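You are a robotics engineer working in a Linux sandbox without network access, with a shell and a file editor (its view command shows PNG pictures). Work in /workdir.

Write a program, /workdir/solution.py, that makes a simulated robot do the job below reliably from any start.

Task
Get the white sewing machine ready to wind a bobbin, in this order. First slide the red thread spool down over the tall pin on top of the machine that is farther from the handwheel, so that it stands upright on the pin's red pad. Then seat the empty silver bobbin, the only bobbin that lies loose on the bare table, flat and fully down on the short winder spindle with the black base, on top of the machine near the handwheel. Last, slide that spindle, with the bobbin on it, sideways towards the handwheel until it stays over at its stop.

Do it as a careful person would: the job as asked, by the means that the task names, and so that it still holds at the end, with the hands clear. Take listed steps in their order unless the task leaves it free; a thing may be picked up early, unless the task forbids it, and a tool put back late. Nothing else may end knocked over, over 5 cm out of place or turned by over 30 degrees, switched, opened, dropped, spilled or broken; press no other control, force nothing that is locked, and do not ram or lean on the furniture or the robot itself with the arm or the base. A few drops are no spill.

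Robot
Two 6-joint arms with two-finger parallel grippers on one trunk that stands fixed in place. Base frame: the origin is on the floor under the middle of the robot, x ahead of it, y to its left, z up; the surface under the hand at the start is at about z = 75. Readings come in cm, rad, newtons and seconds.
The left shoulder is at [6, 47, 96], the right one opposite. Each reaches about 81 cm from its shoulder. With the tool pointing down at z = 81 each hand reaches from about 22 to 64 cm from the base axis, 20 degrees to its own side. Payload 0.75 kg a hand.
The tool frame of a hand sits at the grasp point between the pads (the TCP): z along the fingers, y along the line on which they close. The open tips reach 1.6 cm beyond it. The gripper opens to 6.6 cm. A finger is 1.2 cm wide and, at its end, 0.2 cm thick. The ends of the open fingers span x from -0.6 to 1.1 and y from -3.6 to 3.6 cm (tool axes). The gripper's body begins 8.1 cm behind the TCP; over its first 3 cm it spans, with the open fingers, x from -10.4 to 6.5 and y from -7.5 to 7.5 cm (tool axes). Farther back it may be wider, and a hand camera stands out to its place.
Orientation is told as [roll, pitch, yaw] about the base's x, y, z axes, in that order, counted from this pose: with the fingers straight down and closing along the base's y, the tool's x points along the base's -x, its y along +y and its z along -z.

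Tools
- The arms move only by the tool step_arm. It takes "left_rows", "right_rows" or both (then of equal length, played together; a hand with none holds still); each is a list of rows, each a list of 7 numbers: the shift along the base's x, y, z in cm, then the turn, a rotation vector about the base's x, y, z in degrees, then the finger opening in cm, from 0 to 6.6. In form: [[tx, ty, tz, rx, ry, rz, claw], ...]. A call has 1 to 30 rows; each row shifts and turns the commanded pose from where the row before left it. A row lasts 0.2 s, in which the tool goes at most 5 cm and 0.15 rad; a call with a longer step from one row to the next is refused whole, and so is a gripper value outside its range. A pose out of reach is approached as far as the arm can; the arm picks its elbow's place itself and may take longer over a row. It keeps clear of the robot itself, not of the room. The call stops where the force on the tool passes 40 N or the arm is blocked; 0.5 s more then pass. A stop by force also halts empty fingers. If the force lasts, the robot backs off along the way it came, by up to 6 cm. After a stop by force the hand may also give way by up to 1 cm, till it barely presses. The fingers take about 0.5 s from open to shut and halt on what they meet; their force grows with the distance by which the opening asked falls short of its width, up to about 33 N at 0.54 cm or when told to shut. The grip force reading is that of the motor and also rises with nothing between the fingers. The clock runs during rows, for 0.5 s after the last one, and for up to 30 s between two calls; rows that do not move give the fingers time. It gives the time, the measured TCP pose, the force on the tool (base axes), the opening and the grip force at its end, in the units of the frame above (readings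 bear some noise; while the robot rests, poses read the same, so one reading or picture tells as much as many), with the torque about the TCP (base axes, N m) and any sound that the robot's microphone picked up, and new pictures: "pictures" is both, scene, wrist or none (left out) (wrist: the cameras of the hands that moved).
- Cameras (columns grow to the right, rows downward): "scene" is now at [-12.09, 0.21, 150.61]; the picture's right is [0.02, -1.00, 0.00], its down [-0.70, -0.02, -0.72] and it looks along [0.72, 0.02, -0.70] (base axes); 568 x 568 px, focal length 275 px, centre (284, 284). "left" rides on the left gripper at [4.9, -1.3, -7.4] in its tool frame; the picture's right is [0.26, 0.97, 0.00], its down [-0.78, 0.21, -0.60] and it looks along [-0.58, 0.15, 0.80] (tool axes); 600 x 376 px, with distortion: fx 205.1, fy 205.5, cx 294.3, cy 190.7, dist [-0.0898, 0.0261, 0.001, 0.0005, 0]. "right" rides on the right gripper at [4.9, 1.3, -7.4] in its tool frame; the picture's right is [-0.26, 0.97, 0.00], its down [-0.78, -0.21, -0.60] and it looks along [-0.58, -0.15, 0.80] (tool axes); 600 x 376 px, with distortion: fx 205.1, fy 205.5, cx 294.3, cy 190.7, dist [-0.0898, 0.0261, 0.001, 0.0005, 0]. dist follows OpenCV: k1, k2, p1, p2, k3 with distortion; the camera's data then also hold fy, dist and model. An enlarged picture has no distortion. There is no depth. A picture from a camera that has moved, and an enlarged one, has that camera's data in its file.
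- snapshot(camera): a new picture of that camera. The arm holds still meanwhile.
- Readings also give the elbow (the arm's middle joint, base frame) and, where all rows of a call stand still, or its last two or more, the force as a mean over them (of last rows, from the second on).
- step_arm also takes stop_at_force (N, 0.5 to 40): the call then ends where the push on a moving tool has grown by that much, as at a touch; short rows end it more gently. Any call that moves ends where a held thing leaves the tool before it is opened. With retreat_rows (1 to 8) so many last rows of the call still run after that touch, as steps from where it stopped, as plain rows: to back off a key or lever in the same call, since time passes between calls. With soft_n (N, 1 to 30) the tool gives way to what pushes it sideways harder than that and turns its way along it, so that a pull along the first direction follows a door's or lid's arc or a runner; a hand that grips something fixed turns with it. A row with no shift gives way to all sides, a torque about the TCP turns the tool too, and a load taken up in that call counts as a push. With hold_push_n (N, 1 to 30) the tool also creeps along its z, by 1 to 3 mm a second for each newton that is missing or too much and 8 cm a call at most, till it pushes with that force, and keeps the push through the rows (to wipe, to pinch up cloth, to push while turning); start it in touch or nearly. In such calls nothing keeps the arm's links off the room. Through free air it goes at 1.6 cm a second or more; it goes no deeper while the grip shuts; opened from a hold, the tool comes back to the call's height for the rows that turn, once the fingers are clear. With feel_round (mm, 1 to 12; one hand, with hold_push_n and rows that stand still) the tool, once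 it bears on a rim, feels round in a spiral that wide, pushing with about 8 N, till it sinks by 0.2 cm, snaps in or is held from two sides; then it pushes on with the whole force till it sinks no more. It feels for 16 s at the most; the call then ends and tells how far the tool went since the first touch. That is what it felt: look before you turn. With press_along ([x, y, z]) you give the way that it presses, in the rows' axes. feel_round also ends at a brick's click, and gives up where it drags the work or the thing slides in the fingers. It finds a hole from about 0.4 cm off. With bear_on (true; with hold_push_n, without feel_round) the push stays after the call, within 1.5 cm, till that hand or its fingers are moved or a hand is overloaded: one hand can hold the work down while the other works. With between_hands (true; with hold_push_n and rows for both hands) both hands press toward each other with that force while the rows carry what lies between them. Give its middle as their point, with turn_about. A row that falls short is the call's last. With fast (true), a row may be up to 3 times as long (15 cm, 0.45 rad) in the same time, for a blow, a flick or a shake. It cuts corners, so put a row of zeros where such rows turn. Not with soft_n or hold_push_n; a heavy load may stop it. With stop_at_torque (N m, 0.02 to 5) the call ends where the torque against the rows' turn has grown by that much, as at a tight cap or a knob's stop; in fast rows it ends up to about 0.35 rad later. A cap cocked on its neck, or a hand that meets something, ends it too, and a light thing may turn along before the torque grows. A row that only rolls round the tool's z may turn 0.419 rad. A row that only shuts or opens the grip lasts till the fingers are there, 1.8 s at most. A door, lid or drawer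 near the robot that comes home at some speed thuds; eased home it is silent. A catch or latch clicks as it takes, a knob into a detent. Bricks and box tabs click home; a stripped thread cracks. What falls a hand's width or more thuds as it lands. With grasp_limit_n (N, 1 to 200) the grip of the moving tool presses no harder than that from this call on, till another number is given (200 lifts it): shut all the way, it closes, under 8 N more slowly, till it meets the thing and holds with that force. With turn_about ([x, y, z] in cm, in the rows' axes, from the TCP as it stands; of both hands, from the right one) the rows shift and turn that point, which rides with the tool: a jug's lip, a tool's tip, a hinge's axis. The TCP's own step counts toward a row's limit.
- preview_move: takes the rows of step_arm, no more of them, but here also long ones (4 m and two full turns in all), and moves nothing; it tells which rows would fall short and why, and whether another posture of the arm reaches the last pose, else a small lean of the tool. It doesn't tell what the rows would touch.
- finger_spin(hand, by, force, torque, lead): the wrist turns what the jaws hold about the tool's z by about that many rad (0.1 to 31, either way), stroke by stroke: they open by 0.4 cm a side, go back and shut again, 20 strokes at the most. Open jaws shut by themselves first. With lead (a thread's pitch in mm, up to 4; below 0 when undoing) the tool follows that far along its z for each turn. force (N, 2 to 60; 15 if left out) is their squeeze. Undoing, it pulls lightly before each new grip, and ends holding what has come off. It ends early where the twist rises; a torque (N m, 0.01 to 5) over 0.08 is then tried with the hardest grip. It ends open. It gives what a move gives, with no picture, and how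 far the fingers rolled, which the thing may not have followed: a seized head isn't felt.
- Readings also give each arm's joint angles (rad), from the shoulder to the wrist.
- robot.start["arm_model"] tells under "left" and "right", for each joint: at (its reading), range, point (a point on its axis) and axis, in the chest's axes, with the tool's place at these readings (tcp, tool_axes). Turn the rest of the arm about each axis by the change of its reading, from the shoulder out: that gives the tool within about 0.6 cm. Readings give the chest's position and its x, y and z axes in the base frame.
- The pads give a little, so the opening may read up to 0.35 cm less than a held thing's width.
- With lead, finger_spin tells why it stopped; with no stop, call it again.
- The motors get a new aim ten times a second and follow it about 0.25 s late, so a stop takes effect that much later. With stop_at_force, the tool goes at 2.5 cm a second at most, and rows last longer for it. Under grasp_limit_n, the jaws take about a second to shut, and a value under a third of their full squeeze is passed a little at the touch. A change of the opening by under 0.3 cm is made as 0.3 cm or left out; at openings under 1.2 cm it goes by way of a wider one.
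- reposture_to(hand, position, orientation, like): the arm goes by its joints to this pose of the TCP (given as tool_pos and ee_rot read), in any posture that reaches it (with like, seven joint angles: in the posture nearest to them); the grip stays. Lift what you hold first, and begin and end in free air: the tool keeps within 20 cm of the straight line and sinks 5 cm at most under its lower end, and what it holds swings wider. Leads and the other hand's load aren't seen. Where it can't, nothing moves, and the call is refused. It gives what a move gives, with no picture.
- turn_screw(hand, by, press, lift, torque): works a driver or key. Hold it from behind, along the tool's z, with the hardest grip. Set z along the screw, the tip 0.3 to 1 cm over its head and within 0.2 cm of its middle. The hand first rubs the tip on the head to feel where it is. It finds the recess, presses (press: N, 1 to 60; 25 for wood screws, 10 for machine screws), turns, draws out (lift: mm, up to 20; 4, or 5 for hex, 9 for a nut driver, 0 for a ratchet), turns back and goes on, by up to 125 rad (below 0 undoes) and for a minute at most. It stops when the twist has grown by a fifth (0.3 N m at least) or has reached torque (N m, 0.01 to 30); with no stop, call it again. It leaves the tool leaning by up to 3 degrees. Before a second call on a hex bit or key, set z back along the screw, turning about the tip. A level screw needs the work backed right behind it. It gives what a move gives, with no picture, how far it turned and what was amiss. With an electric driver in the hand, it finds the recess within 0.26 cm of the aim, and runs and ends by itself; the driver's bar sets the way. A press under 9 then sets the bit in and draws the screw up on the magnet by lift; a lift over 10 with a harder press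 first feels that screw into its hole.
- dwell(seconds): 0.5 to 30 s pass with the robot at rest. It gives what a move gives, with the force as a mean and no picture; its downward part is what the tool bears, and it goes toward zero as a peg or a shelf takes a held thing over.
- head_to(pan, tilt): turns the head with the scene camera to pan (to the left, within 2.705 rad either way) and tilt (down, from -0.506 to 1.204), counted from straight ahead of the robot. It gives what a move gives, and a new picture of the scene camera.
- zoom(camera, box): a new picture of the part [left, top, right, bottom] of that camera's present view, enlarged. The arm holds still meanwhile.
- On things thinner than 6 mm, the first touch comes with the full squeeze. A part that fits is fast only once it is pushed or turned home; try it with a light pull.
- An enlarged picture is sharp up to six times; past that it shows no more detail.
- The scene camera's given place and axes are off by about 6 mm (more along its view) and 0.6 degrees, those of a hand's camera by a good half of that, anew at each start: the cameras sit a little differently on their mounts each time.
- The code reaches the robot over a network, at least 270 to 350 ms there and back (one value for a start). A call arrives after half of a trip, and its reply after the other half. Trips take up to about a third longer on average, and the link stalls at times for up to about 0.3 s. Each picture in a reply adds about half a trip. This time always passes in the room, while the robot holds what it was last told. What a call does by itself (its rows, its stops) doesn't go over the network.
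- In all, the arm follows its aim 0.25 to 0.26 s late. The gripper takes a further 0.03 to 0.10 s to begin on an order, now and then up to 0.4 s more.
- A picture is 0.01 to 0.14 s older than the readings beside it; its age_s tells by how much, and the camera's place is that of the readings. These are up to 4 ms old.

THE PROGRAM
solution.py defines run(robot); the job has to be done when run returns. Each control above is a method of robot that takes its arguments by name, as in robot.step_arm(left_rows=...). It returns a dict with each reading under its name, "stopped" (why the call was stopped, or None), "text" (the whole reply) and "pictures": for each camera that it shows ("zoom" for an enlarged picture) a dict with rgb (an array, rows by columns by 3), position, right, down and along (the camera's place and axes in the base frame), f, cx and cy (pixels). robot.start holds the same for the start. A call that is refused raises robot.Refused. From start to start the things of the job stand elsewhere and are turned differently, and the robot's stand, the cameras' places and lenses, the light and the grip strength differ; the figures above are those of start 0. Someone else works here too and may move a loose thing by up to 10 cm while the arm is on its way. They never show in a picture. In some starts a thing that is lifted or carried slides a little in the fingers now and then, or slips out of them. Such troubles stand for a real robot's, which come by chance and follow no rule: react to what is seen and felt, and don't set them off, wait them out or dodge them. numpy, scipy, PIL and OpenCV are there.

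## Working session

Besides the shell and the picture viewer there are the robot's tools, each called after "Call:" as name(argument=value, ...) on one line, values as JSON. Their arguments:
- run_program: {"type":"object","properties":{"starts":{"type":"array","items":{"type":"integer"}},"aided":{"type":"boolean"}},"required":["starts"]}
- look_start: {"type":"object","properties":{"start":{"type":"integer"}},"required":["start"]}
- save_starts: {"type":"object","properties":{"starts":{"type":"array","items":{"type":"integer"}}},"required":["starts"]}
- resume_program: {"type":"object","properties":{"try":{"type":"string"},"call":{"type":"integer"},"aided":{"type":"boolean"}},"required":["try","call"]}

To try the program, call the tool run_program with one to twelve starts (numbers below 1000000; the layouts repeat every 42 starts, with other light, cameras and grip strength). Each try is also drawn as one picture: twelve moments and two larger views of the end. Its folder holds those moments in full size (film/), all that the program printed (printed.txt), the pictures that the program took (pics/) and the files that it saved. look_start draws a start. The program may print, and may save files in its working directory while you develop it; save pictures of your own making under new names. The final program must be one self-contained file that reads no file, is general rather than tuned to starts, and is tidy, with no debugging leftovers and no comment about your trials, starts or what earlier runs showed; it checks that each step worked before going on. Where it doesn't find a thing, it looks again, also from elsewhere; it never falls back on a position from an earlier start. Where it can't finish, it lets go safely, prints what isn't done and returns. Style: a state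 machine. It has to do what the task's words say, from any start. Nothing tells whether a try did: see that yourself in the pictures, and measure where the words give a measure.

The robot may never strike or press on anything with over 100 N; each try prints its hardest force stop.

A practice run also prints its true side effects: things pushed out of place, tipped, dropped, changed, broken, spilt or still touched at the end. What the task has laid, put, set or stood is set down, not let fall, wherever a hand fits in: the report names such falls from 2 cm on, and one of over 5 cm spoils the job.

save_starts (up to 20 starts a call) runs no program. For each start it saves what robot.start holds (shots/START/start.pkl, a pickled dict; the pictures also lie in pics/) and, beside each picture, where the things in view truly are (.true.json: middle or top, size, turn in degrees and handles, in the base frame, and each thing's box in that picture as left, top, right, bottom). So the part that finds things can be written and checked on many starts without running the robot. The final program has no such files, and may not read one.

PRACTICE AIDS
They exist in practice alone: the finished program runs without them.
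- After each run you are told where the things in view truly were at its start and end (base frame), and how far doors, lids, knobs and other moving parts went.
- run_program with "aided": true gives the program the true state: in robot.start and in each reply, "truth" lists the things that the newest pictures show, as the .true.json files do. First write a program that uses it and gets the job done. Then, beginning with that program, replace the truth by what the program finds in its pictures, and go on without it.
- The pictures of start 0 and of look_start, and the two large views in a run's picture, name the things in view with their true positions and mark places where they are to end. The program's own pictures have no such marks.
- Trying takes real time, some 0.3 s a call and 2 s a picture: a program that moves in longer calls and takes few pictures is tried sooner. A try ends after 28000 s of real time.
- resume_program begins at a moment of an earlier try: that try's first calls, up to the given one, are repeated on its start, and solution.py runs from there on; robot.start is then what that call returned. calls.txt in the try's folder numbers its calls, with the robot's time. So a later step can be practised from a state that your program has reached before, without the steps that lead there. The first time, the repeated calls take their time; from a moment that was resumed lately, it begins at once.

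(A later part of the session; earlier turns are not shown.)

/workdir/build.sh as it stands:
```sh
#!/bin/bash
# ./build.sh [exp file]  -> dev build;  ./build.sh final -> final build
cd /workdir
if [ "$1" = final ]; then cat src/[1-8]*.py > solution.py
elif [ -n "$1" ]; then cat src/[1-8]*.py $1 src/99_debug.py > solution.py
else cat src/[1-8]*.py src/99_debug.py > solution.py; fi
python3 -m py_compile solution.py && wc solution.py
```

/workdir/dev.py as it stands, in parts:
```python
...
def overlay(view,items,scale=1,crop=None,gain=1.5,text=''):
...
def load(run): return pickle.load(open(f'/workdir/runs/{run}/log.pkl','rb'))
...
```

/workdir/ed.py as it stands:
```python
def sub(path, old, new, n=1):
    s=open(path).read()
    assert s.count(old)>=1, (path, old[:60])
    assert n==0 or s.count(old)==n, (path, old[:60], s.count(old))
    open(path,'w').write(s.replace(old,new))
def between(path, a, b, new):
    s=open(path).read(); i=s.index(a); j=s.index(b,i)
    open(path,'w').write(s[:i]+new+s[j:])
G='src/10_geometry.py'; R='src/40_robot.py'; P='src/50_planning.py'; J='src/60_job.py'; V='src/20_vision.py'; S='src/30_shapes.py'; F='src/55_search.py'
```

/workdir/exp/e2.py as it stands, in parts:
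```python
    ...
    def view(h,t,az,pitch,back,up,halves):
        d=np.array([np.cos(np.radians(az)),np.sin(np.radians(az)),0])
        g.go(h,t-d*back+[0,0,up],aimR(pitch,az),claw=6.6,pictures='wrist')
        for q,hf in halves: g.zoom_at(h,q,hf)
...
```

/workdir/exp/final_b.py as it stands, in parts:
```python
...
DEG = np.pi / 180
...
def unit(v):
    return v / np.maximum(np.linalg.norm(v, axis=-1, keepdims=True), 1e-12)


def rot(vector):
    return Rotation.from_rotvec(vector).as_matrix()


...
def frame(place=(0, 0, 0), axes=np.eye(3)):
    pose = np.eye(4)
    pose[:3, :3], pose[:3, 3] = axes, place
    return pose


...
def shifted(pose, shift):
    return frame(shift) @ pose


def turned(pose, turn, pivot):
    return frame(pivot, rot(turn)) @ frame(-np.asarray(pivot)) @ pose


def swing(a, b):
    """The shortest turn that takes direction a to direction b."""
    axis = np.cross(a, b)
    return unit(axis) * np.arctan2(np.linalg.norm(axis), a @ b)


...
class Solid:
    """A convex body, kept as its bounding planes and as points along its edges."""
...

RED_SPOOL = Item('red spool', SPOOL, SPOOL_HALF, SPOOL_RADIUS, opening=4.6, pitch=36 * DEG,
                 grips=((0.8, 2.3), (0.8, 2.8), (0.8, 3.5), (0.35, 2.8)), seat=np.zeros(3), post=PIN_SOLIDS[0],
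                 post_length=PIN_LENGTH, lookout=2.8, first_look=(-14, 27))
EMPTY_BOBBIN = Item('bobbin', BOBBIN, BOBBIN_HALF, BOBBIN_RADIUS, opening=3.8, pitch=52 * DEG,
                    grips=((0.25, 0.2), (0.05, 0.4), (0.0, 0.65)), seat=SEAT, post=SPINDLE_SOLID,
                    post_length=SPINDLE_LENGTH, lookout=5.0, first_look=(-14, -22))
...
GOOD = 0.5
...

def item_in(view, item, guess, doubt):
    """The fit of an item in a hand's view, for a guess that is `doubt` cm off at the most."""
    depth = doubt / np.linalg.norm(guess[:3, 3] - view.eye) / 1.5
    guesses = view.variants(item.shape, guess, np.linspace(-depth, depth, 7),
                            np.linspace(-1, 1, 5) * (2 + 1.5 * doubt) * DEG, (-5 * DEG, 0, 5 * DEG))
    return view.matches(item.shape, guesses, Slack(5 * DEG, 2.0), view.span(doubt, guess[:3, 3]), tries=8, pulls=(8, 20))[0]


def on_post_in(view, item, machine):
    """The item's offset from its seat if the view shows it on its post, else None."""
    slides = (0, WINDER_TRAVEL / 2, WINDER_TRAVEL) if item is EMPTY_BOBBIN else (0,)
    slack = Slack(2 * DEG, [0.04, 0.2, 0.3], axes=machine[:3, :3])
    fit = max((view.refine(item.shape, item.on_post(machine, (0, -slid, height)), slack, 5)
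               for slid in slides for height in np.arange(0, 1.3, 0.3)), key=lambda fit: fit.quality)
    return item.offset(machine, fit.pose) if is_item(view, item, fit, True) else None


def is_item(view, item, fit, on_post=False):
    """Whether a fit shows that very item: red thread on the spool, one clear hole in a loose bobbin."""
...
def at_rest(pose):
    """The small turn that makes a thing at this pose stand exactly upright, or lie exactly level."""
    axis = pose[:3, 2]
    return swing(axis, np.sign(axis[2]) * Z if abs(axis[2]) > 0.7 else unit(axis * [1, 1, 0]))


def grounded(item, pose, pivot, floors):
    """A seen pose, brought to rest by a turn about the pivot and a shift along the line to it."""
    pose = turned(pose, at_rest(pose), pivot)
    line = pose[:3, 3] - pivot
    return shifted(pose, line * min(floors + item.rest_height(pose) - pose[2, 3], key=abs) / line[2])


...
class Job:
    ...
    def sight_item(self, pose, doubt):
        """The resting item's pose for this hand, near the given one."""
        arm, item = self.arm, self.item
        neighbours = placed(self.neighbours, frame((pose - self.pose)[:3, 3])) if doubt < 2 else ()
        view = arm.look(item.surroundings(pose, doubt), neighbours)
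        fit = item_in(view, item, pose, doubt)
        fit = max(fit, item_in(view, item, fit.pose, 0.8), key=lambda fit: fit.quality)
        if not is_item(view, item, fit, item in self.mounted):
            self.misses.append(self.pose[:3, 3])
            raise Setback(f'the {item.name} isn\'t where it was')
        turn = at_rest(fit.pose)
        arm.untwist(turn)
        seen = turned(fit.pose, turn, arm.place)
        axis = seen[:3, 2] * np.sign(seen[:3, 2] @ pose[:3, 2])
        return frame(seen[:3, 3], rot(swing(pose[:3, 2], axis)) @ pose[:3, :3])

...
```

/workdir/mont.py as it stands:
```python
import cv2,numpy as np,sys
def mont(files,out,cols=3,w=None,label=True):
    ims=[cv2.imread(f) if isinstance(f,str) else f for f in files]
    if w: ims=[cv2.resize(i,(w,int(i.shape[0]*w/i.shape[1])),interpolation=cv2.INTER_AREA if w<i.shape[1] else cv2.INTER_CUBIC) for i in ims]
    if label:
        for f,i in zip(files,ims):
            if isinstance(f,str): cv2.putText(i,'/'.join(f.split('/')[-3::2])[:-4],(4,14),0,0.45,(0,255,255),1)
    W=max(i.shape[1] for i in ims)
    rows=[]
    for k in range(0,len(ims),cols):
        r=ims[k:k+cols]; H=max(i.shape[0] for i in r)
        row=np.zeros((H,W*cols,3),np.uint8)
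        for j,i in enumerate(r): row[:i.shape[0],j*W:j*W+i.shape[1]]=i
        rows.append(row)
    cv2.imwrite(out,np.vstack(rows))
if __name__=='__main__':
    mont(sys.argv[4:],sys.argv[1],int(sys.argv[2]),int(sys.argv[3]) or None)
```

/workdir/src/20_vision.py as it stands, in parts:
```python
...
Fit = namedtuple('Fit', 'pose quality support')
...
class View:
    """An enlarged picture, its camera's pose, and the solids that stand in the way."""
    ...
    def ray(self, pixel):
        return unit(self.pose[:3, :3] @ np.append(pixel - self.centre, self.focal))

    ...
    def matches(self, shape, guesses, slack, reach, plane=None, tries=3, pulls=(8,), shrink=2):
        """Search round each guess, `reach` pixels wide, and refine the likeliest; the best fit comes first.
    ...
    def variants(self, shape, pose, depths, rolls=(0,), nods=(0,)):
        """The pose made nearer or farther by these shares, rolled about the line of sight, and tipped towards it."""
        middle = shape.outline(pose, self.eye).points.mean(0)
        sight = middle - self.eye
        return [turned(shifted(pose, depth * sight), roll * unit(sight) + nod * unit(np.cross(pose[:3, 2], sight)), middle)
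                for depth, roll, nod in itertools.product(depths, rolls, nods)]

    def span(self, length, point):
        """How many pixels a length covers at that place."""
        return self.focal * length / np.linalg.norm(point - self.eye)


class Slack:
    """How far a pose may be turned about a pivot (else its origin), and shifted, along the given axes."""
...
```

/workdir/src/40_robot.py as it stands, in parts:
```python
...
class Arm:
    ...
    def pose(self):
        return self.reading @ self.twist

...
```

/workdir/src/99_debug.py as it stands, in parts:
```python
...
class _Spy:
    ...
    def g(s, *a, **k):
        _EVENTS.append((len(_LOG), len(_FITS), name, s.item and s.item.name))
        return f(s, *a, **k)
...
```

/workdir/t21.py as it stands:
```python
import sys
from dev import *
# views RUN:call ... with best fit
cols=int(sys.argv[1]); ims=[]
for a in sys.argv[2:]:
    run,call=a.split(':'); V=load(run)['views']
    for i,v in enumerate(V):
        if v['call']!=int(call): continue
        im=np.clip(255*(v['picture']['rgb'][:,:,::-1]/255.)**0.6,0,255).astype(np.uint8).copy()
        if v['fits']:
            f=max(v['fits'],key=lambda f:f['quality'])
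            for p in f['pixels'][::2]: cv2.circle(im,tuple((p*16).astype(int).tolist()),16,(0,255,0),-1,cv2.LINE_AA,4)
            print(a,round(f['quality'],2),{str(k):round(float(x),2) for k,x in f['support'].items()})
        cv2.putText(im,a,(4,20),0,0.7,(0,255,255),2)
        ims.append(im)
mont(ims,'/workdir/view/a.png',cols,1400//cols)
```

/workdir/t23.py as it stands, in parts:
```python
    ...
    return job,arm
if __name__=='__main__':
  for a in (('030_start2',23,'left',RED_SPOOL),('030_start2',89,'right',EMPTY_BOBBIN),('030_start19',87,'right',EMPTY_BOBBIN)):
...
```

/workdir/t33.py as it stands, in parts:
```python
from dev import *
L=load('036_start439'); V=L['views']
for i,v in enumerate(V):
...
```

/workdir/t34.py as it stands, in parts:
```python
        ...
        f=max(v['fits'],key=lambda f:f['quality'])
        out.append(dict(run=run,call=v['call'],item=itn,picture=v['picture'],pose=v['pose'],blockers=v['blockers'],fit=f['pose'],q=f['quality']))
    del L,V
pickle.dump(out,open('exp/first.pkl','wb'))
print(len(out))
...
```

```bash
cd /workdir && cat > t35.py <<'EOF'
# benchmark of the first sighting with perturbed guesses
from dev import *
import time, multiprocessing as mp
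cv2.setNumThreads(1)
D=pickle.load(open('exp/first.pkl','rb'))
ITEM={'red spool':RED_SPOOL,'bobbin':EMPTY_BOBBIN}
def view_of(o):
    return View(o['picture'],o['pose'],[Solid(n,f,np.zeros((1,3))) for n,f in o['blockers']])
for o in D:
    if o['run']=='036_start439' and o['call'] in (10,16):
        v=view_of(o); f=item_in(v,RED_SPOOL,frame([35.3,39.6,76.8]),1.5); f=item_in(v,RED_SPOOL,f.pose,0.8); o['fit'],o['q']=f.pose,f.quality
D=[o for o in D if o['q']>0.62 and o['run']!='029_start1']
def base(view,item,guess,doubt):
    depth = doubt / np.linalg.norm(guess[:3, 3] - view.eye) / 1.5
    guesses = view.variants(item.shape, guess, np.linspace(-depth, depth, 7), np.linspace(-1, 1, 5) * (2 + 1.5 * doubt) * DEG, (-5 * DEG, 0, 5 * DEG))
    return view.matches(item.shape, guesses, Slack(5 * DEG, 2.0), view.span(doubt, guess[:3, 3]), tries=8, pulls=(8, 20))[0]
def mk(shrink):
    def f(view,item,guess,doubt):
        depth = doubt / np.linalg.norm(guess[:3, 3] - view.eye) / 1.5
        guesses = view.variants(item.shape, guess, np.linspace(-depth, depth, 7), np.linspace(-1, 1, 5) * (2 + 1.5 * doubt) * DEG, (-5 * DEG, 0, 5 * DEG))
        s=shrink(view,item,guess,doubt)
        return view.matches(item.shape, guesses, Slack(5 * DEG, 2.0), view.span(doubt, guess[:3, 3]), tries=8, pulls=(8, 20),shrink=s)[0]
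    return f
VAR={'base':base,'s4':mk(lambda v,i,g,d:4 if d>2 else 2),'s3':mk(lambda v,i,g,d:3 if d>2 else 2),'s6':mk(lambda v,i,g,d:6 if d>2 else 2),'cur':item_in}
def one(a):
    k,seed,name=a; o=D[k]; rng=np.random.default_rng(1000*k+seed); item=ITEM[o['item']]; view=view_of(o)
    t=o['fit']; g=turned(t,unit(rng.normal(size=3))*rng.uniform(3,9)*DEG,view.eye-3*view.pose[:3,2]); g=shifted(g,rng.normal(0,0.8,3))
    f=VAR[name]; t0=time.process_time()
    fit=f(view,item,g,4.5); fit=max(fit,f(view,item,fit.pose,0.8),key=lambda f:f.quality)
    return k,np.linalg.norm((fit.pose-t)[:3,3]),fit.quality,is_item(view,item,fit,True),time.process_time()-t0,np.linalg.norm((g-t)[:3,3])
if __name__=='__main__':
    seeds=int(sys.argv[1])
    for name in sys.argv[2:]:
        with mp.get_context('fork').Pool(2) as p: R=p.map(one,[(k,s,name) for k in range(len(D)) for s in range(seeds)],8)
        for it in ITEM:
            r=np.array([x for x in R if D[x[0]]['item']==it],float)
            ok=(r[:,1]<0.6)&(r[:,3]>0); wrong=(r[:,1]>=0.6)&(r[:,3]>0)
            print(name,it,len(r),'ok',ok.sum(),'wrong',wrong.sum(),'miss',(r[:,3]==0).sum(),'t %.2f'%r[:,4].mean(),[(D[int(x[0])]['run'][:3]+D[int(x[0])]['run'][9:],D[int(x[0])]['call'],round(x[1],1),round(x[2],2),round(x[5],1)) for x in r[~ok].tolist()][:8],flush=True)
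EOF
sed -i 's/^if __name__==.*/if True:/' t35.py; OMP_NUM_THREADS=1 OPENBLAS_NUM_THREADS=1 timeout 570 python3 t35.py 1 base s4 2>&1 | cut -c1-600
```

```text
base red spool 80 ok 76 wrong 0 miss 4 t 1.15 [('028106', 10, 4.2, 0.3, 4.6), ('0292', 10, 0.0, 0.61, 1.8), ('0293', 10, 0.1, 0.66, 1.3), ('03035', 11, 1.8, 0.48, 4.0)]
base bobbin 149 ok 147 wrong 0 miss 2 t 0.95 [('03118', 182, 2.6, 0.35, 5.2), ('034417', 69, 3.3, 0.25, 4.0)]
s4 red spool 80 ok 76 wrong 0 miss 4 t 1.12 [('028106', 10, 4.2, 0.31, 4.6), ('0292', 10, 0.1, 0.6, 1.8), ('0293', 10, 0.1, 0.66, 1.3), ('034310', 11, 0.6, 0.46, 3.9)]
s4 bobbin 149 ok 144 wrong 0 miss 5 t 0.92 [('0297', 135, 7.1, 0.42, 0.6), ('03031', 123, 4.8, 0.41, 3.5), ('03118', 182, 5.1, 0.35, 5.2), ('033283', 139, 1.3, 0.42, 2.6), ('034417', 69, 3.3, 0.25, 4.0)]
```

```bash
cd /workdir && python3 t21.py 3 029_start2:10 029_start3:10 028_start106:10 030_start35:11 031_start18:182 034_start417:69; cat runs/029_start2/printed.txt | head; cat runs/029_start3/printed.txt | head
```

```text
029_start2:10 0.62 {'face': 0.66, 'hole': 0.98, 'rim': 0.53, 'neck': 0.0, 'thread': 0.7}
029_start3:10 0.64 {'rim': 0.51, 'hole': 0.98, 'thread': 0.68, 'neck': 0.17, 'face': 0.73}
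028_start106:10 0.77 {'thread': 0.94, 'neck': 0.62, 'face': 0.61, 'rim': 0.84, 'hole': 0.72}
030_start35:11 0.81 {'thread': 0.96, 'rim': 0.52, 'hole': 0.93, 'face': 0.79}
031_start18:182 0.74 {'hub': 0.37, 'rim': 0.72, 'hole': 0.96, 'face': 0.76}
034_start417:69 0.83 {'rim': 0.77, 'hole': 0.99, 'face': 0.81}
grasp: the red spool isn't where it was
grasp: the red spool isn't where it was
   ! 171 step_arm {'heard': 'click'}
   ! 201 step_arm {'heard': 'click'}
The machine is ready to wind a bobbin.
surv0 insp5 find6 appr8 gras9 reco10 insp10 find12 appr14 gras15 reco16 insp16 find18 appr23 gras24 carr37 thre42 lowe59 rele69 insp73 find75 appr77 gras79 carr98 thre103 lowe137 rele143 insp147 appr149 gras150 slid166 rele171 insp175 appr177 gras178 slid196 rele201 insp205
grasp: the red spool isn't where it was
grasp: the red spool isn't where it was
find: the red spool is nowhere to be seen
grasp: the bobbin isn't where it was
   ! 228 step_arm {'heard': 'click'}
The machine is ready to wind a bobbin.
surv0 insp5 find6 appr8 gras9 reco10 insp10 find12 appr14 gras15 reco16 insp16 find18 reco71 insp71 find72 appr75 gras76 carr95 thre99 lowe114 rele123 insp127 find129 appr131 gras132 reco136 rele136 insp138 find140 appr145 gras146 carr164 thre168 lowe193 rele199 insp203 appr205 gras206 slid222 rele228 insp232
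```

View /workdir/view/a.png

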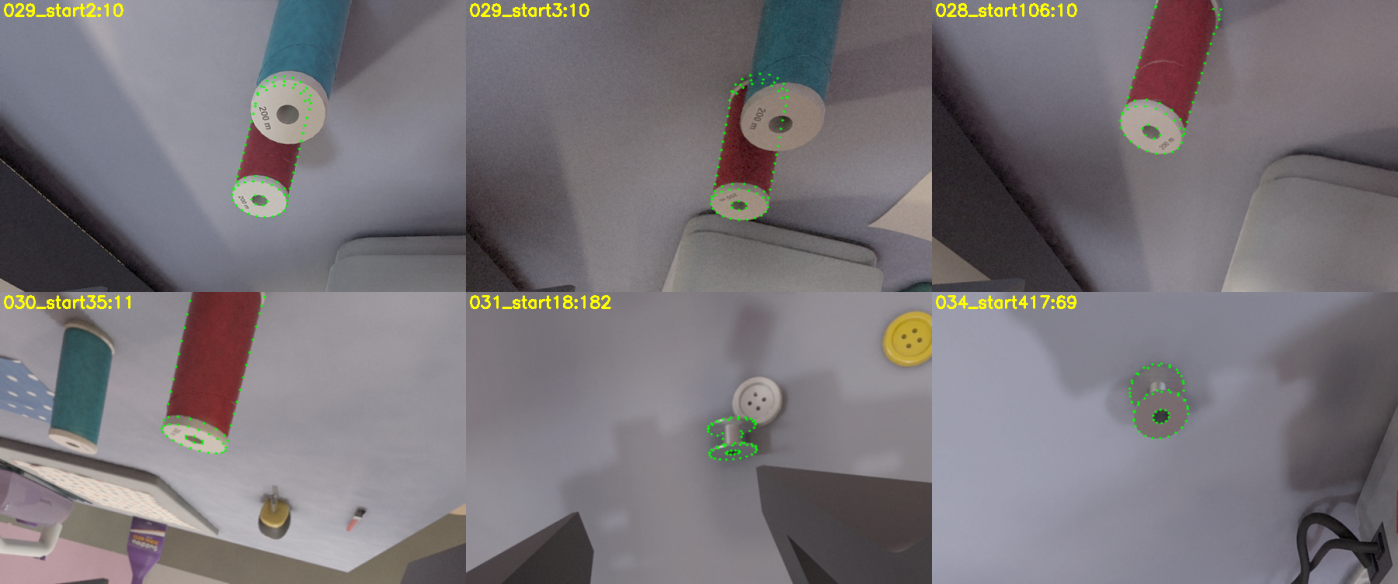

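```bash
cd /workdir && python3 - <<'EOF'
from ed import *
sub(F,'''def on_post_in(view, item, machine):''','''def item_round(view, item, guess, doubt):
    """Like item_in, but it homes in on what it finds, and while the fit is poor it tries beside the guess as well."""
    right, down = doubt / 2 * view.pose[:3, :2].T
    best = Fit(guess, 0.0, {})
    for aside, reach in [(0 * right, doubt)] + [(a * right + b * down, doubt / 2) for a in (-1, 1) for b in (-1, 1)]:
        fit = item_in(view, item, shifted(guess, aside), reach)
        best = max(best, fit, item_in(view, item, fit.pose, 0.8), key=lambda fit: fit.quality)
        if best.quality > GOOD + 0.1:
            break
    return best


def on_post_in(view, item, machine):''')
sub(J,'''        fit = item_in(view, item, pose, doubt)
        fit = max(fit, item_in(view, item, fit.pose, 0.8), key=lambda fit: fit.quality)
''','''        fit = item_round(view, item, pose, doubt)
''')
s=open('t35.py').read()
s=s.replace("fit=f(view,item,g,4.5); fit=max(fit,f(view,item,fit.pose,0.8),key=lambda f:f.quality)","fit=item_round(view,item,g,4.5) if name=='cur' else (lambda fit:max(fit,f(view,item,fit.pose,0.8),key=lambda f:f.quality))(f(view,item,g,4.5))")
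s=s.replace("o['run']!='029_start1'","o['run'] not in ('029_start1','029_start2','029_start3')")
open('t35.py','w').write(s)
EOF
(OMP_NUM_THREADS=1 OPENBLAS_NUM_THREADS=1 python3 t35.py 3 base cur > exp/t35.out 2>&1; echo done >> exp/t35.out) & sleep 570; cut -c1-700 exp/t35.out
```

```text
base red spool 225 ok 219 wrong 1 miss 5 t 1.02 [('028104', 99, 2.1, 0.46, 3.9), ('028106', 10, 4.2, 0.3, 4.6), ('02913', 10, 0.9, 0.45, 3.8), ('03141', 35, 0.6, 0.57, 4.6), ('036439', 10, 2.4, 0.4, 4.4), ('036439', 16, 5.4, 0.43, 4.8)]
base bobbin 429 ok 420 wrong 0 miss 9 t 0.85 [('028109', 133, 2.3, 0.39, 4.2), ('0290', 125, 2.0, 0.47, 4.0), ('03013', 69, 1.0, 0.43, 4.5), ('03029', 66, 3.2, 0.48, 4.0), ('03034', 116, 2.4, 0.33, 4.3), ('03138', 119, 1.5, 0.4, 3.8), ('03141', 171, 3.2, 0.34, 5.0), ('034324', 132, 1.1, 0.41, 3.6)]
```

```bash
cd /workdir && for i in $(seq 56); do grep -q done exp/t35.out && break; sleep 10; done; cut -c1-700 exp/t35.out
```

```text
base red spool 225 ok 219 wrong 1 miss 5 t 1.02 [('028104', 99, 2.1, 0.46, 3.9), ('028106', 10, 4.2, 0.3, 4.6), ('02913', 10, 0.9, 0.45, 3.8), ('03141', 35, 0.6, 0.57, 4.6), ('036439', 10, 2.4, 0.4, 4.4), ('036439', 16, 5.4, 0.43, 4.8)]
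base bobbin 429 ok 420 wrong 0 miss 9 t 0.85 [('028109', 133, 2.3, 0.39, 4.2), ('0290', 125, 2.0, 0.47, 4.0), ('03013', 69, 1.0, 0.43, 4.5), ('03029', 66, 3.2, 0.48, 4.0), ('03034', 116, 2.4, 0.33, 4.3), ('03138', 119, 1.5, 0.4, 3.8), ('03141', 171, 3.2, 0.34, 5.0), ('034324', 132, 1.1, 0.41, 3.6)]
cur red spool 225 ok 221 wrong 0 miss 4 t 1.17 [('028104', 99, 2.1, 0.46, 3.9), ('028106', 10, 0.7, 0.43, 4.6), ('036439', 10, 1.3, 0.49, 4.4), ('036439', 16, 0.7, 0.48, 4.8)]
cur bobbin 429 ok 425 wrong 0 miss 4 t 0.96 [('0290', 125, 2.0, 0.47, 4.0), ('03013', 69, 1.1, 0.44, 4.5), ('03034', 116, 2.4, 0.33, 4.3), ('03141', 171, 1.6, 0.45, 5.0)]
done
```

```bash
cd /workdir && cat > t36.py <<'EOF'
exec(open('t35.py').read().split('if True:')[0])
def search(view,item,guess,doubt,share=1.0,shrink=2):
    depth = doubt / np.linalg.norm(guess[:3, 3] - view.eye) / 1.5
    guesses = view.variants(item.shape, guess, np.linspace(-depth, depth, 7), np.linspace(-1, 1, 5) * (2 + 1.5 * doubt) * DEG, (-5 * DEG, 0, 5 * DEG))
    return view.matches(item.shape, guesses, Slack(5 * DEG, 2.0), view.span(share*doubt, guess[:3, 3]), tries=8, pulls=(8, 20),shrink=shrink)[0]
def mkr(share,off,homes,shrink=2):
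    def f(view,item,guess,doubt):
        ang=off*doubt/np.linalg.norm(guess[:3,3]-view.eye)
        right,down=ang*view.pose[:3,:2].T
        best=Fit(guess,0.0,{})
        for turn,s,sh in [(0*right,1,2)]+[(a*right+b*down,share,shrink) for a in (-1,1) for b in (-1,1)]:
            fit=search(view,item,turned(guess,turn,view.eye),doubt,s,sh)
            for d in homes: fit=max(fit,search(view,item,fit.pose,d),key=lambda f:f.quality)
            best=max(best,fit,key=lambda f:f.quality)
            if best.quality>GOOD+0.1: break
        return best
    return f
VR={'a':mkr(0.5,0.5,(0.8,)),'b':mkr(0.5,0.5,(1.5,0.8)),'c':mkr(0.5,0.5,(0.8,),4),'d':mkr(0.6,0.5,(2.0,),3)}
def two(a):
    k,seed,name=a; o=D[k]; rng=np.random.default_rng(1000*k+seed); item=ITEM[o['item']]; view=view_of(o)
    t=o['fit']; g=turned(t,unit(rng.normal(size=3))*rng.uniform(3,9)*DEG,view.eye-3*view.pose[:3,2]); g=shifted(g,rng.normal(0,0.8,3))
    if seed<0 or seed>=100: g=frame([37.2,37.9,77.4])
    t0=time.process_time(); fit=VR[name](view,item,g,4.5)
    d=(g-t)[:3,3]; u=unit(t[:3,3]-view.eye)
    return k,np.linalg.norm((fit.pose-t)[:3,3]),fit.quality,is_item(view,item,fit,True),time.process_time()-t0,d@u,np.linalg.norm(d-(d@u)*u),np.linalg.norm(swing(g[:3,2],t[:3,2]))/DEG
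hard=[('028104',99),('028106',10),('02913',10),('03141',35),('036439',10),('036439',16),('028109',133),('0290',125),('03013',69),('03029',66),('03034',116),('03138',119),('03141',171),('034324',132),('03035',11),('03118',182),('034417',69)]
ks=[k for k,o in enumerate(D) if (o['run'][:3]+o['run'][9:],o['call']) in hard]
jobs=[(k,s) for k in ks for s in range(3)]+[(k,100) for k in ks if D[k]['run']=='036_start439']
for k in ks:
    if D[k]['run']=='036_start439': print('tilt',at_rest(D[k]['fit'])/DEG,D[k]['fit'][:3,3],D[k]['q'])
for name in sys.argv[1:]:
    with mp.get_context('fork').Pool(2) as p: R=p.map(two,[(k,s,name) for k,s in jobs],2)
    r=np.array(R,float); ok=(r[:,1]<0.6)&(r[:,3]>0)
    print(name,len(r),'ok',ok.sum(),'t %.2f'%r[:,4].mean(),'real',r[-2:,1:3].round(2).tolist())
    for x in r[~ok]: print('    ',D[int(x[0])]['run'],D[int(x[0])]['call'],'err %.1f q %.2f depth %.1f lat %.1f tilt %.1f'%tuple(x[[1,2,5,6,7]]),flush=True)
EOF
OMP_NUM_THREADS=1 OPENBLAS_NUM_THREADS=1 timeout 570 python3 t36.py a b c d
```

```text
tilt [ 2.34  -1.588  0.   ] [35.235 39.636 76.752] 0.810823231361602
tilt [ 2.058 -1.513  0.   ] [35.296 39.671 76.778] 0.7885564866863393
a 53 ok 51 t 1.21 real [[0.0, 0.81], [0.0, 0.8]]
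     031_start41 171 err 3.2 q 0.34 depth -0.2 lat 5.0 tilt 4.0
     036_start439 10 err 1.3 q 0.48 depth 0.7 lat 4.4 tilt 8.8
b 53 ok 51 t 1.62 real [[0.0, 0.82], [0.0, 0.8]]
     031_start41 171 err 1.5 q 0.45 depth -0.2 lat 5.0 tilt 4.0
     036_start439 10 err 1.3 q 0.48 depth 0.7 lat 4.4 tilt 8.8
c 53 ok 52 t 1.23 real [[0.0, 0.81], [0.0, 0.8]]
     031_start41 171 err 3.2 q 0.34 depth -0.2 lat 5.0 tilt 4.0
d 53 ok 52 t 1.14 real [[0.0, 0.82], [0.0, 0.8]]
     031_start41 171 err 1.5 q 0.44 depth -0.2 lat 5.0 tilt 4.0
```

```bash
cd /workdir && python3 - <<'EOF'
from ed import *
between(F,'def item_in(','def on_post_in(','''def item_in(view, item, guess, doubt, share=1.0):
    """The fit of an item in a hand's view, for a guess that is `doubt` cm off at the most, a share of that sideways."""
    depth = doubt / np.linalg.norm(guess[:3, 3] - view.eye) / 1.5
    guesses = view.variants(item.shape, guess, np.linspace(-depth, depth, 7),
                            np.linspace(-1, 1, 5) * (2 + 1.5 * doubt) * DEG, (-5 * DEG, 0, 5 * DEG))
    reach = view.span(share * doubt, guess[:3, 3])
    return view.matches(item.shape, guesses, Slack(5 * DEG, 2.0), reach, tries=8, pulls=(8, 20))[0]


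def item_round(view, item, guess, doubt):
    """Like item_in, but it homes in on what it finds, and while the fit is poor it tries beside the guess as well."""
    right, down = 0.5 * doubt / np.linalg.norm(guess[:3, 3] - view.eye) * view.pose[:3, :2].T
    best = Fit(guess, 0.0, {})
    for a, b in ((0, 0), (1, 1), (1, -1), (-1, 1), (-1, -1)):
        fit = item_in(view, item, turned(guess, a * right + b * down, view.eye), doubt, 0.55 if a else 1.0)
        best = max(best, fit, item_in(view, item, fit.pose, 0.8), key=lambda fit: fit.quality)
        if best.quality > GOOD + 0.1:
            break
    return best


''')
EOF
cat > t37.py <<'EOF'
# views in which the first sighting failed or was poor: what does the wider search accept?
from dev import *
D=pickle.load(open('exp/first.pkl','rb'))
ITEM={'red spool':RED_SPOOL,'bobbin':EMPTY_BOBBIN}
ims=[]
for o in D:
    if o['q']>=0.62: continue
    view=View(o['picture'],o['pose'],[Solid(n,f,np.zeros((1,3))) for n,f in o['blockers']]); item=ITEM[o['item']]
    c=view.eye+view.ray(view.size/2)*np.linalg.norm(o['fit'][:3,3]-view.eye)
    g=frame(c,rot(at_rest(o['fit']))@o['fit'][:3,:3])
    old=item_in(view,item,g,4.5); old=max(old,item_in(view,item,old.pose,0.8),key=lambda f:f.quality)
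    fit=item_round(view,item,g,4.5)
    print(o['run'],o['call'],o['item'],'old %.2f %s new %.2f %s'%(old.quality,is_item(view,item,old),fit.quality,is_item(view,item,fit)),flush=True)
    if is_item(view,item,fit): ims.append(overlay(view,[(item.shape,fit.pose,(0,255,0))],text=f"{o['run']}:{o['call']}"))
if ims: mont(ims,'view/a.png',3,460)
EOF
OMP_NUM_THREADS=1 python3 - < t37.py
```

```text
029_start1 80 bobbin old 0.50 False new 0.53 False
029_start1 86 bobbin old 0.52 False new 0.52 False
029_start1 92 bobbin old 0.51 False new 0.51 False
029_start1 98 bobbin old 0.51 False new 0.51 False
029_start1 104 bobbin old 0.53 False new 0.53 False
029_start1 110 bobbin old 0.56 False new 0.56 False
029_start1 117 bobbin old 0.43 False new 0.52 False
029_start1 123 bobbin old 0.46 False new 0.50 False
029_start1 129 bobbin old 0.52 False new 0.52 False
029_start1 135 bobbin old 0.41 False new 0.50 False
029_start1 141 bobbin old 0.56 False new 0.56 False
029_start1 151 bobbin old 0.47 False new 0.47 False
029_start1 161 bobbin old 0.54 False new 0.54 False
029_start1 167 bobbin old 0.53 False new 0.53 False
029_start1 176 bobbin old 0.35 False new 0.36 False
029_start1 182 bobbin old 0.41 False new 0.42 False
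029_start1 189 bobbin old 0.43 False new 0.43 False
029_start1 202 bobbin old 0.46 False new 0.50 False
029_start1 227 bobbin old 0.34 False new 0.46 False
029_start1 260 bobbin old 0.62 True new 0.62 True
029_start2 16 red spool old 0.61 False new 0.61 False
031_start17 139 bobbin old 0.33 False new 0.33 False
031_start17 270 bobbin old 0.52 False new 0.52 False
031_start17 344 bobbin old 0.32 False new 0.32 False
031_start17 356 bobbin old 0.35 False new 0.35 False
031_start17 551 bobbin old 0.57 False new 0.57 False
036_start439 10 red spool old 0.36 False new 0.36 False
036_start439 16 red spool old 0.34 False new 0.37 False
```

```bash
cd /workdir && (OMP_NUM_THREADS=1 OPENBLAS_NUM_THREADS=1 python3 t35.py 3 cur > exp/t35.out 2>&1; echo done >> exp/t35.out) & cd /workdir; sleep 5; for i in $(seq 56); do grep -q done exp/t35.out && break; sleep 10; done; cut -c1-700 exp/t35.out
```

```text
cur red spool 225 ok 225 wrong 0 miss 0 t 1.00 []
cur bobbin 429 ok 428 wrong 0 miss 1 t 0.81 [('03141', 171, 1.3, 0.42, 5.0)]
done
```

```bash
cd /workdir && ./build.sh
```

```text
 1603  9734 78597 solution.py
```

Call:
run_program(starts=[439], aided=true)

```text
start 439: the program ran to its end; ended at 416 s after 203 calls; force stops 0; side effects: none; picture: runs/037_start439/film.png
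truly, at the start (base frame, cm): thread spool middle [36.6, 37.3, 77.4], turned 143.0 degrees; left spool pin top [50.1, 3.2, 104.6], turned -90.0 degrees; empty bobbin middle [33.4, -20.3, 75.6], turned -148.0 degrees; winder bobbin seat top [48.3, -5.4, 104.9], turned -90.0 degrees; tension dial middle [45.3, 21.4, 99.0], turned to 60.0 degrees (shut 0.0, open 160.0); thread spool middle [41.0, 41.0, 77.4], turned -90.0 degrees; tailors chalk middle [33.3, -50.0, 75.3], turned -90.0 degrees; handwheel middle [48.3, -12.1, 99.0], turned to -0.0 degrees (shut 0.0, open 360.0); stubby screwdriver middle [33.0, 65.0, 76.6], turned -90.0 degrees; carrying handle middle [44.6, 7.5, 105.0], turned to -0.0 degrees (shut 0.0, open 90.0); lint brush middle [25.0, 65.1, 75.3], turned -90.0 degrees
truly, at the end (base frame, cm): thread spool middle [50.0, 3.1, 107.0], turned 69.0 degrees; left spool pin top [50.1, 3.2, 104.6], turned -90.0 degrees; empty bobbin middle [48.3, -6.2, 105.5], turned -148.0 degrees; winder bobbin seat top [48.3, -6.2, 104.9], turned -90.0 degrees; bobbin winder middle [48.3, -6.2, 104.6], slid to 0.8 (shut 0.0, open 0.8); tension dial middle [45.3, 21.4, 99.0], turned to 60.0 degrees (shut 0.0, open 160.0); tailors chalk middle [33.3, -50.0, 75.3], turned -90.0 degrees
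truly, parts that move: tension dial turns from 0 (shut) to 160 (open) degrees: 60 at the start, 60 to 60 on the way, 60 at the end; handwheel turns from 0 (shut) to 360 (open) degrees: -0 at the start, -0.6 to -0 on the way, -0.6 at the end; carrying handle turns from 0 (shut) to 90 (open) degrees: -0 at the start, -0 to -0 on the way, -0 at the end; bobbin winder slides from 0 (shut) to 8 (open) mm: 0 at the start, 0 to 8 on the way, 8 at the end; pattern dial turns from 0 (shut) to 280 (open) degrees: 0 at the start, 0 to 0 on the way, 0 at the end; reverse lever slides from 0 (shut) to 11 (open) mm: -0 at the start, -0 to -0 on the way, -0 at the end; length dial turns from 0 (shut) to 220 (open) degrees: 110 at the start, 110 to 110 on the way, 110 at the end; needle bar slides from -17 (shut) to 17 (open) mm: 6.3 at the start, 6.3 to 6.3 on the way, 6.3 at the end
grasp: the red spool isn't where it was
grasp: the red spool isn't where it was
grasp: the red spool isn't where it was
grasp: the bobbin isn't where it was
   ! 197 step_arm {'heard': 'click'}
The machine is ready to wind a bobbin.
surv0 insp5 find6 appr8 gras9 reco10 insp10 find12 appr14 gras15 reco16 insp16 find18 appr20 gras21 reco26 rele26 insp28 find30 appr47 gras48 carr61 thre66 lowe81 rele91 insp95 find97 appr100 gras101 reco105 rele105 insp107 find109 appr111 gras112 carr125 thre130 lowe159 rele164 insp168 appr170 gras171 slid192 rele197 insp201
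```

```bash
cd /workdir && cat > t38.py <<'EOF'
from dev import *
L=load('037_start439'); V=L['views']
for i,v in enumerate(V):
    if v['call'] in (7,8,10,13,16,19,22,24,25,26,48,49,102,104,105) and v['fits']:
        F=sorted(v['fits'],key=lambda f:-f['quality'])
        print('view',i,'call',v['call'],'eye',v['pose'][:3,3],'n',len(F),[(round(f['quality'],2),f['pose'][:3,3].round(1).tolist()) for f in F[:3]])
        if v['call'] in (7,13):
            f=F[0]; print('   grounded',grounded(RED_SPOOL, turned(f['pose'], at_rest(f['pose']), f['pose'][:3, 3]), v['pose'][:3,3], np.array([75.]))[:3,3])
EOF
python3 - < t38.py; python3 t21.py 3 037_start439:7 037_start439:10 037_start439:22 037_start439:23 037_start439:25 037_start439:26 037_start439:102 037_start439:103 037_start439:105 >/dev/null
```

```text
view 5 call 7 eye [-13.17   1.65 149.27] n 9 [(np.float64(0.73), [38.8, 36.6, 77.4]), (np.float64(0.73), [38.8, 36.6, 77.4]), (np.float64(0.72), [38.7, 36.5, 77.4])]
   grounded [38.728 36.547 77.4  ]
view 6 call 8 eye [-13.17   1.65 149.27] n 9 [(np.float64(0.76), [38.7, 36.5, 77.4]), (np.float64(0.71), [43.3, 40.3, 77.3]), (np.float64(0.7), [43.3, 40.3, 77.3])]
view 7 call 10 eye [27.332 25.593 88.123] n 160 [(np.float64(0.38), [39.1, 39.9, 77.9]), (np.float64(0.38), [39.1, 39.9, 77.9]), (np.float64(0.37), [38.0, 38.4, 79.0])]
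view 9 call 13 eye [-13.17   1.65 149.27] n 9 [(np.float64(0.73), [38.6, 36.5, 77.5]), (np.float64(0.43), [37.6, 35.8, 77.3]), (np.float64(0.31), [46.9, 42.8, 77.4])]
   grounded [38.71  36.538 77.4  ]
view 11 call 16 eye [27.158 25.615 88.02 ] n 160 [(np.float64(0.36), [39.7, 40.7, 77.3]), (np.float64(0.36), [39.6, 40.6, 77.4]), (np.float64(0.36), [39.6, 40.6, 77.3])]
view 13 call 19 eye [-13.17   1.65 149.27] n 9 [(np.float64(0.73), [38.6, 36.5, 77.5]), (np.float64(0.32), [46.9, 42.8, 77.4]), (np.float64(0.31), [46.9, 42.7, 77.4])]
view 15 call 22 eye [47.432 49.131 88.922] n 32 [(np.float64(0.64), [37.7, 36.1, 79.0]), (np.float64(0.64), [37.7, 36.1, 79.0]), (np.float64(0.64), [37.7, 36.1, 79.0])]
view 17 call 26 eye [44.368 46.083 83.137] n 32 [(np.float64(0.69), [37.9, 36.9, 78.5]), (np.float64(0.68), [37.9, 36.9, 78.5]), (np.float64(0.68), [37.7, 36.7, 78.5])]
view 30 call 49 eye [23.769 26.499 89.219] n 32 [(np.float64(0.79), [34.9, 39.2, 76.2]), (np.float64(0.79), [34.9, 39.2, 76.2]), (np.float64(0.79), [34.9, 39.2, 76.2])]
view 51 call 102 eye [ 45.604 -30.78   89.283] n 32 [(np.float64(0.73), [33.3, -20.7, 75.5]), (np.float64(0.73), [33.3, -20.7, 75.5]), (np.float64(0.73), [33.3, -20.7, 75.5])]
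view 53 call 105 eye [ 42.265 -26.877  81.809] n 160 [(np.float64(0.29), [33.7, -21.7, 78.1]), (np.float64(0.29), [33.2, -21.5, 77.9]), (np.float64(0.29), [33.2, -21.5, 77.9])]
```

View /workdir/view/a.png

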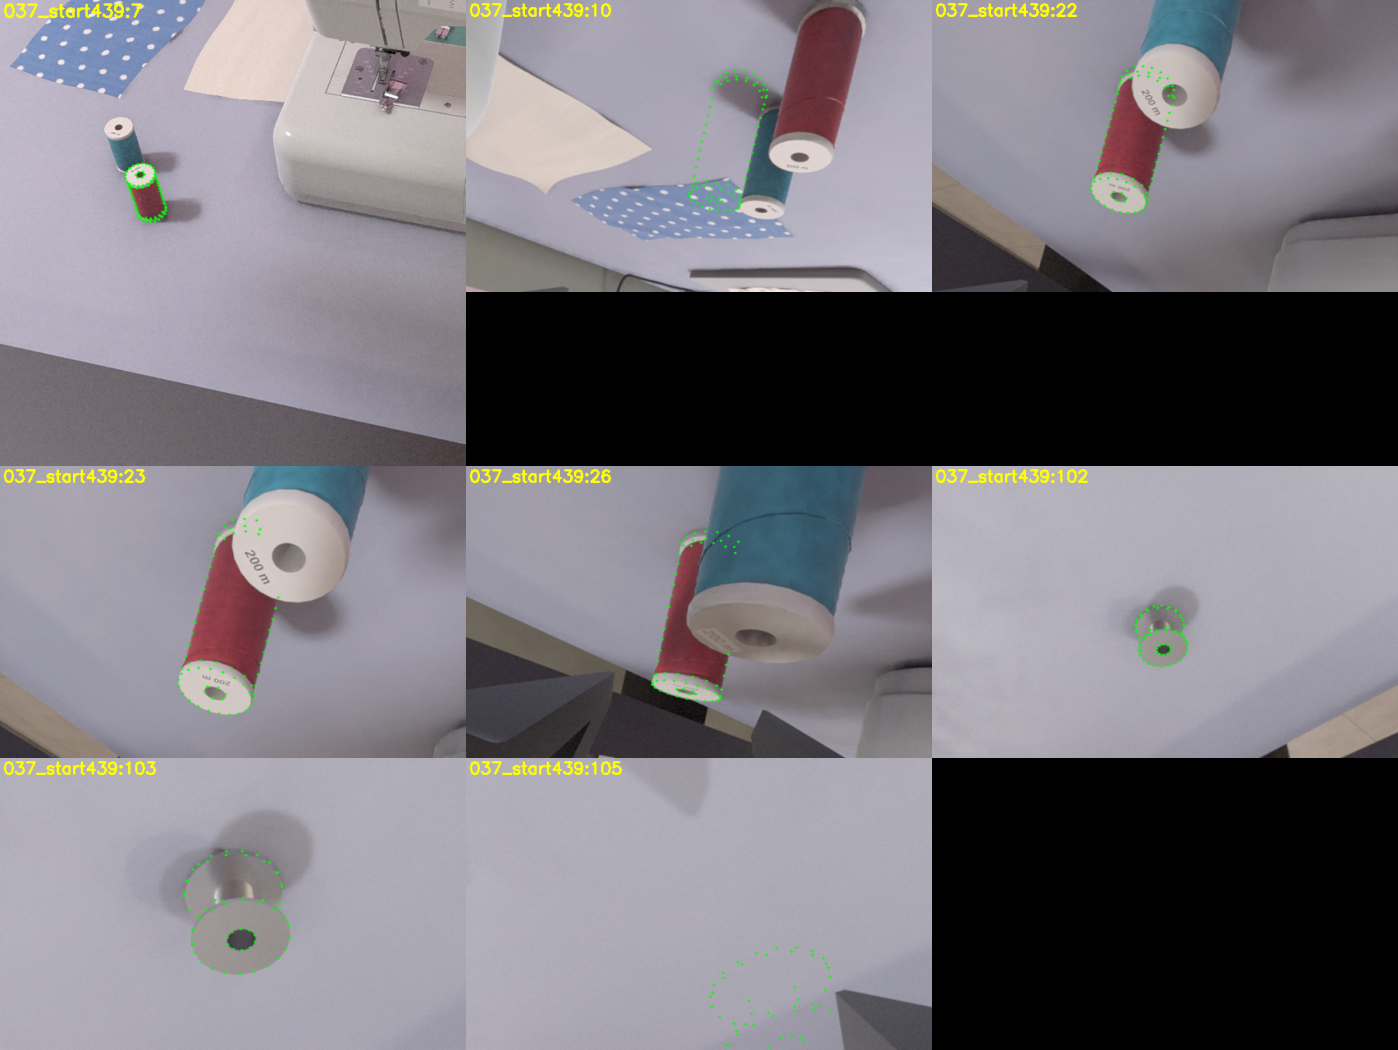

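```bash
cd /workdir && cat > t39.py <<'EOF'
exec(open('t35.py').read().split('if True:')[0])
def mkr(off,share):
    def f(view,item,guess,doubt):
        right,down=off*doubt/np.linalg.norm(guess[:3,3]-view.eye)*view.pose[:3,:2].T
        best=Fit(guess,0.0,{})
        for a,b in ((0,0),(1,1),(1,-1),(-1,1),(-1,-1)):
            fit=item_in(view,item,turned(guess,a*right+b*down,view.eye),doubt,share if a else 1.0)
            best=max(best,fit,item_in(view,item,fit.pose,0.8),key=lambda f:f.quality)
            if best.quality>GOOD+0.1: break
        return best
    return f
def two(a):
    k,seed,off,share=a; o=D[k]; rng=np.random.default_rng(1000*k+seed); item=ITEM[o['item']]; view=view_of(o)
    t=o['fit']; u=unit(t[:3,3]-view.eye); ax=unit(np.cross(u,rng.normal(size=3)))
    g=turned(t,ax*rng.uniform(2,7)*DEG+u*rng.normal(0,2.5)*DEG,view.eye-3*view.pose[:3,2]); d=(g-t)[:3,3]*[1,1,0]
    g=shifted(g,unit(unit(d)+rng.normal(0,0.4,3)*[1,1,0])*rng.uniform(1.5,3.2))
    if seed>=100: g=frame([38.72,36.54,77.4])
    fit=mkr(off,share)(view,item,g,4.5); d=(g-t)[:3,3]
    return k,np.linalg.norm((fit.pose-t)[:3,3]),fit.quality,is_item(view,item,fit,True),d@u,np.linalg.norm(d-(d@u)*u),np.linalg.norm(swing(g[:3,2],t[:3,2]))/DEG
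real=[k for k in range(len(D)) if D[k]['run']=='036_start439' and D[k]['call'] in (10,16)]
jobs=[(k,0) for k in range(0,len(D),2)]+[(k,100) for k in real]
for arg in sys.argv[1:]:
    off,share=map(float,arg.split(','))
    with mp.get_context('fork').Pool(2) as p: R=p.map(two,[(k,s,off,share) for k,s in jobs],2)
    r=np.array(R,float); ok=(r[:,1]<0.6)&(r[:,3]>0)
    print(arg,len(r),'ok',ok.sum(),'lat mean %.1f max %.1f'%(r[:,5].mean(),r[:,5].max()),'real',r[-2:,[1,2,4,5]].round(2).tolist())
    for x in r[~ok]: print('    ',D[int(x[0])]['run'],D[int(x[0])]['call'],D[int(x[0])]['item'],'err %.1f q %.2f item %d depth %.1f lat %.1f tilt %.1f'%tuple(x[1:]),flush=True)
EOF
OMP_NUM_THREADS=1 OPENBLAS_NUM_THREADS=1 timeout 575 python3 t39.py 0.5,0.55 0.7,0.7 0.7,0.8
```

```text
0.5,0.55 111 ok 98 lat mean 3.6 max 5.3 real [[3.97, 0.37, -1.18, 4.56], [9.06, 0.38, -1.18, 4.53]]
     028_start101 64 bobbin err 1.7 q 0.41 item 0 depth -1.6 lat 4.7 tilt 6.6
     030_start29 10 red spool err 8.9 q 0.36 item 0 depth 0.1 lat 5.1 tilt 2.3
     030_start29 77 bobbin err 1.9 q 0.34 item 0 depth -1.1 lat 5.1 tilt 1.6
     030_start32 11 red spool err 6.4 q 0.25 item 0 depth -0.3 lat 4.6 tilt 5.0
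     030_start33 138 bobbin err 2.0 q 0.52 item 1 depth 0.2 lat 5.0 tilt 5.1
     031_start38 180 bobbin err 2.2 q 0.41 item 0 depth -1.2 lat 5.2 tilt 6.1
     031_start41 13 red spool err 5.4 q 0.52 item 0 depth -0.7 lat 5.0 tilt 1.5
     033_start252 10 red spool err 4.1 q 0.24 item 0 depth -1.4 lat 5.3 tilt 3.9
     033_start291 62 bobbin err 4.9 q 0.30 item 0 depth -0.0 lat 4.8 tilt 0.6
     034_start291 64 bobbin err 7.3 q 0.40 item 0 depth 1.0 lat 4.4 tilt 5.2
     034_start333 99 bobbin err 1.6 q 0.37 item 0 depth -2.4 lat 4.5 tilt 7.0
     036_start439 10 red spool err 4.0 q 0.37 item 0 depth -1.2 lat 4.6 tilt 2.8
     036_start439 16 red spool err 9.1 q 0.38 item 0 depth -1.2 lat 4.5 tilt 2.6
0.7,0.7 111 ok 109 lat mean 3.6 max 5.3 real [[0.0, 0.81, -1.18, 4.56], [0.0, 0.8, -1.18, 4.53]]
     033_start276 155 bobbin err 2.3 q 0.51 item 1 depth -0.6 lat 4.0 tilt 2.4
     034_start291 64 bobbin err 7.3 q 0.39 item 0 depth 1.0 lat 4.4 tilt 5.2
0.7,0.8 111 ok 109 lat mean 3.6 max 5.3 real [[0.01, 0.81, -1.18, 4.56], [0.0, 0.8, -1.18, 4.53]]
     033_start276 155 bobbin err 2.3 q 0.51 item 1 depth -0.6 lat 4.0 tilt 2.4
     034_start291 64 bobbin err 7.3 q 0.39 item 0 depth 1.0 lat 4.4 tilt 5.2
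```

```bash
cd /workdir && python3 - <<'EOF'
from ed import *
sub(F,"right, down = 0.5 * doubt /","right, down = 0.7 * doubt /")
sub(F,"doubt, 0.55 if a else 1.0)","doubt, 0.7 if a else 1.0)")
EOF
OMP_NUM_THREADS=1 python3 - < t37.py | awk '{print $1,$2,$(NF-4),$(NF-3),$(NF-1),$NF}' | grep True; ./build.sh
```

```text
029_start1 260 0.62 True 0.62 True
036_start439 10 0.36 False 0.81 True
036_start439 16 0.34 False 0.80 True
 1603  9734 78596 solution.py
```

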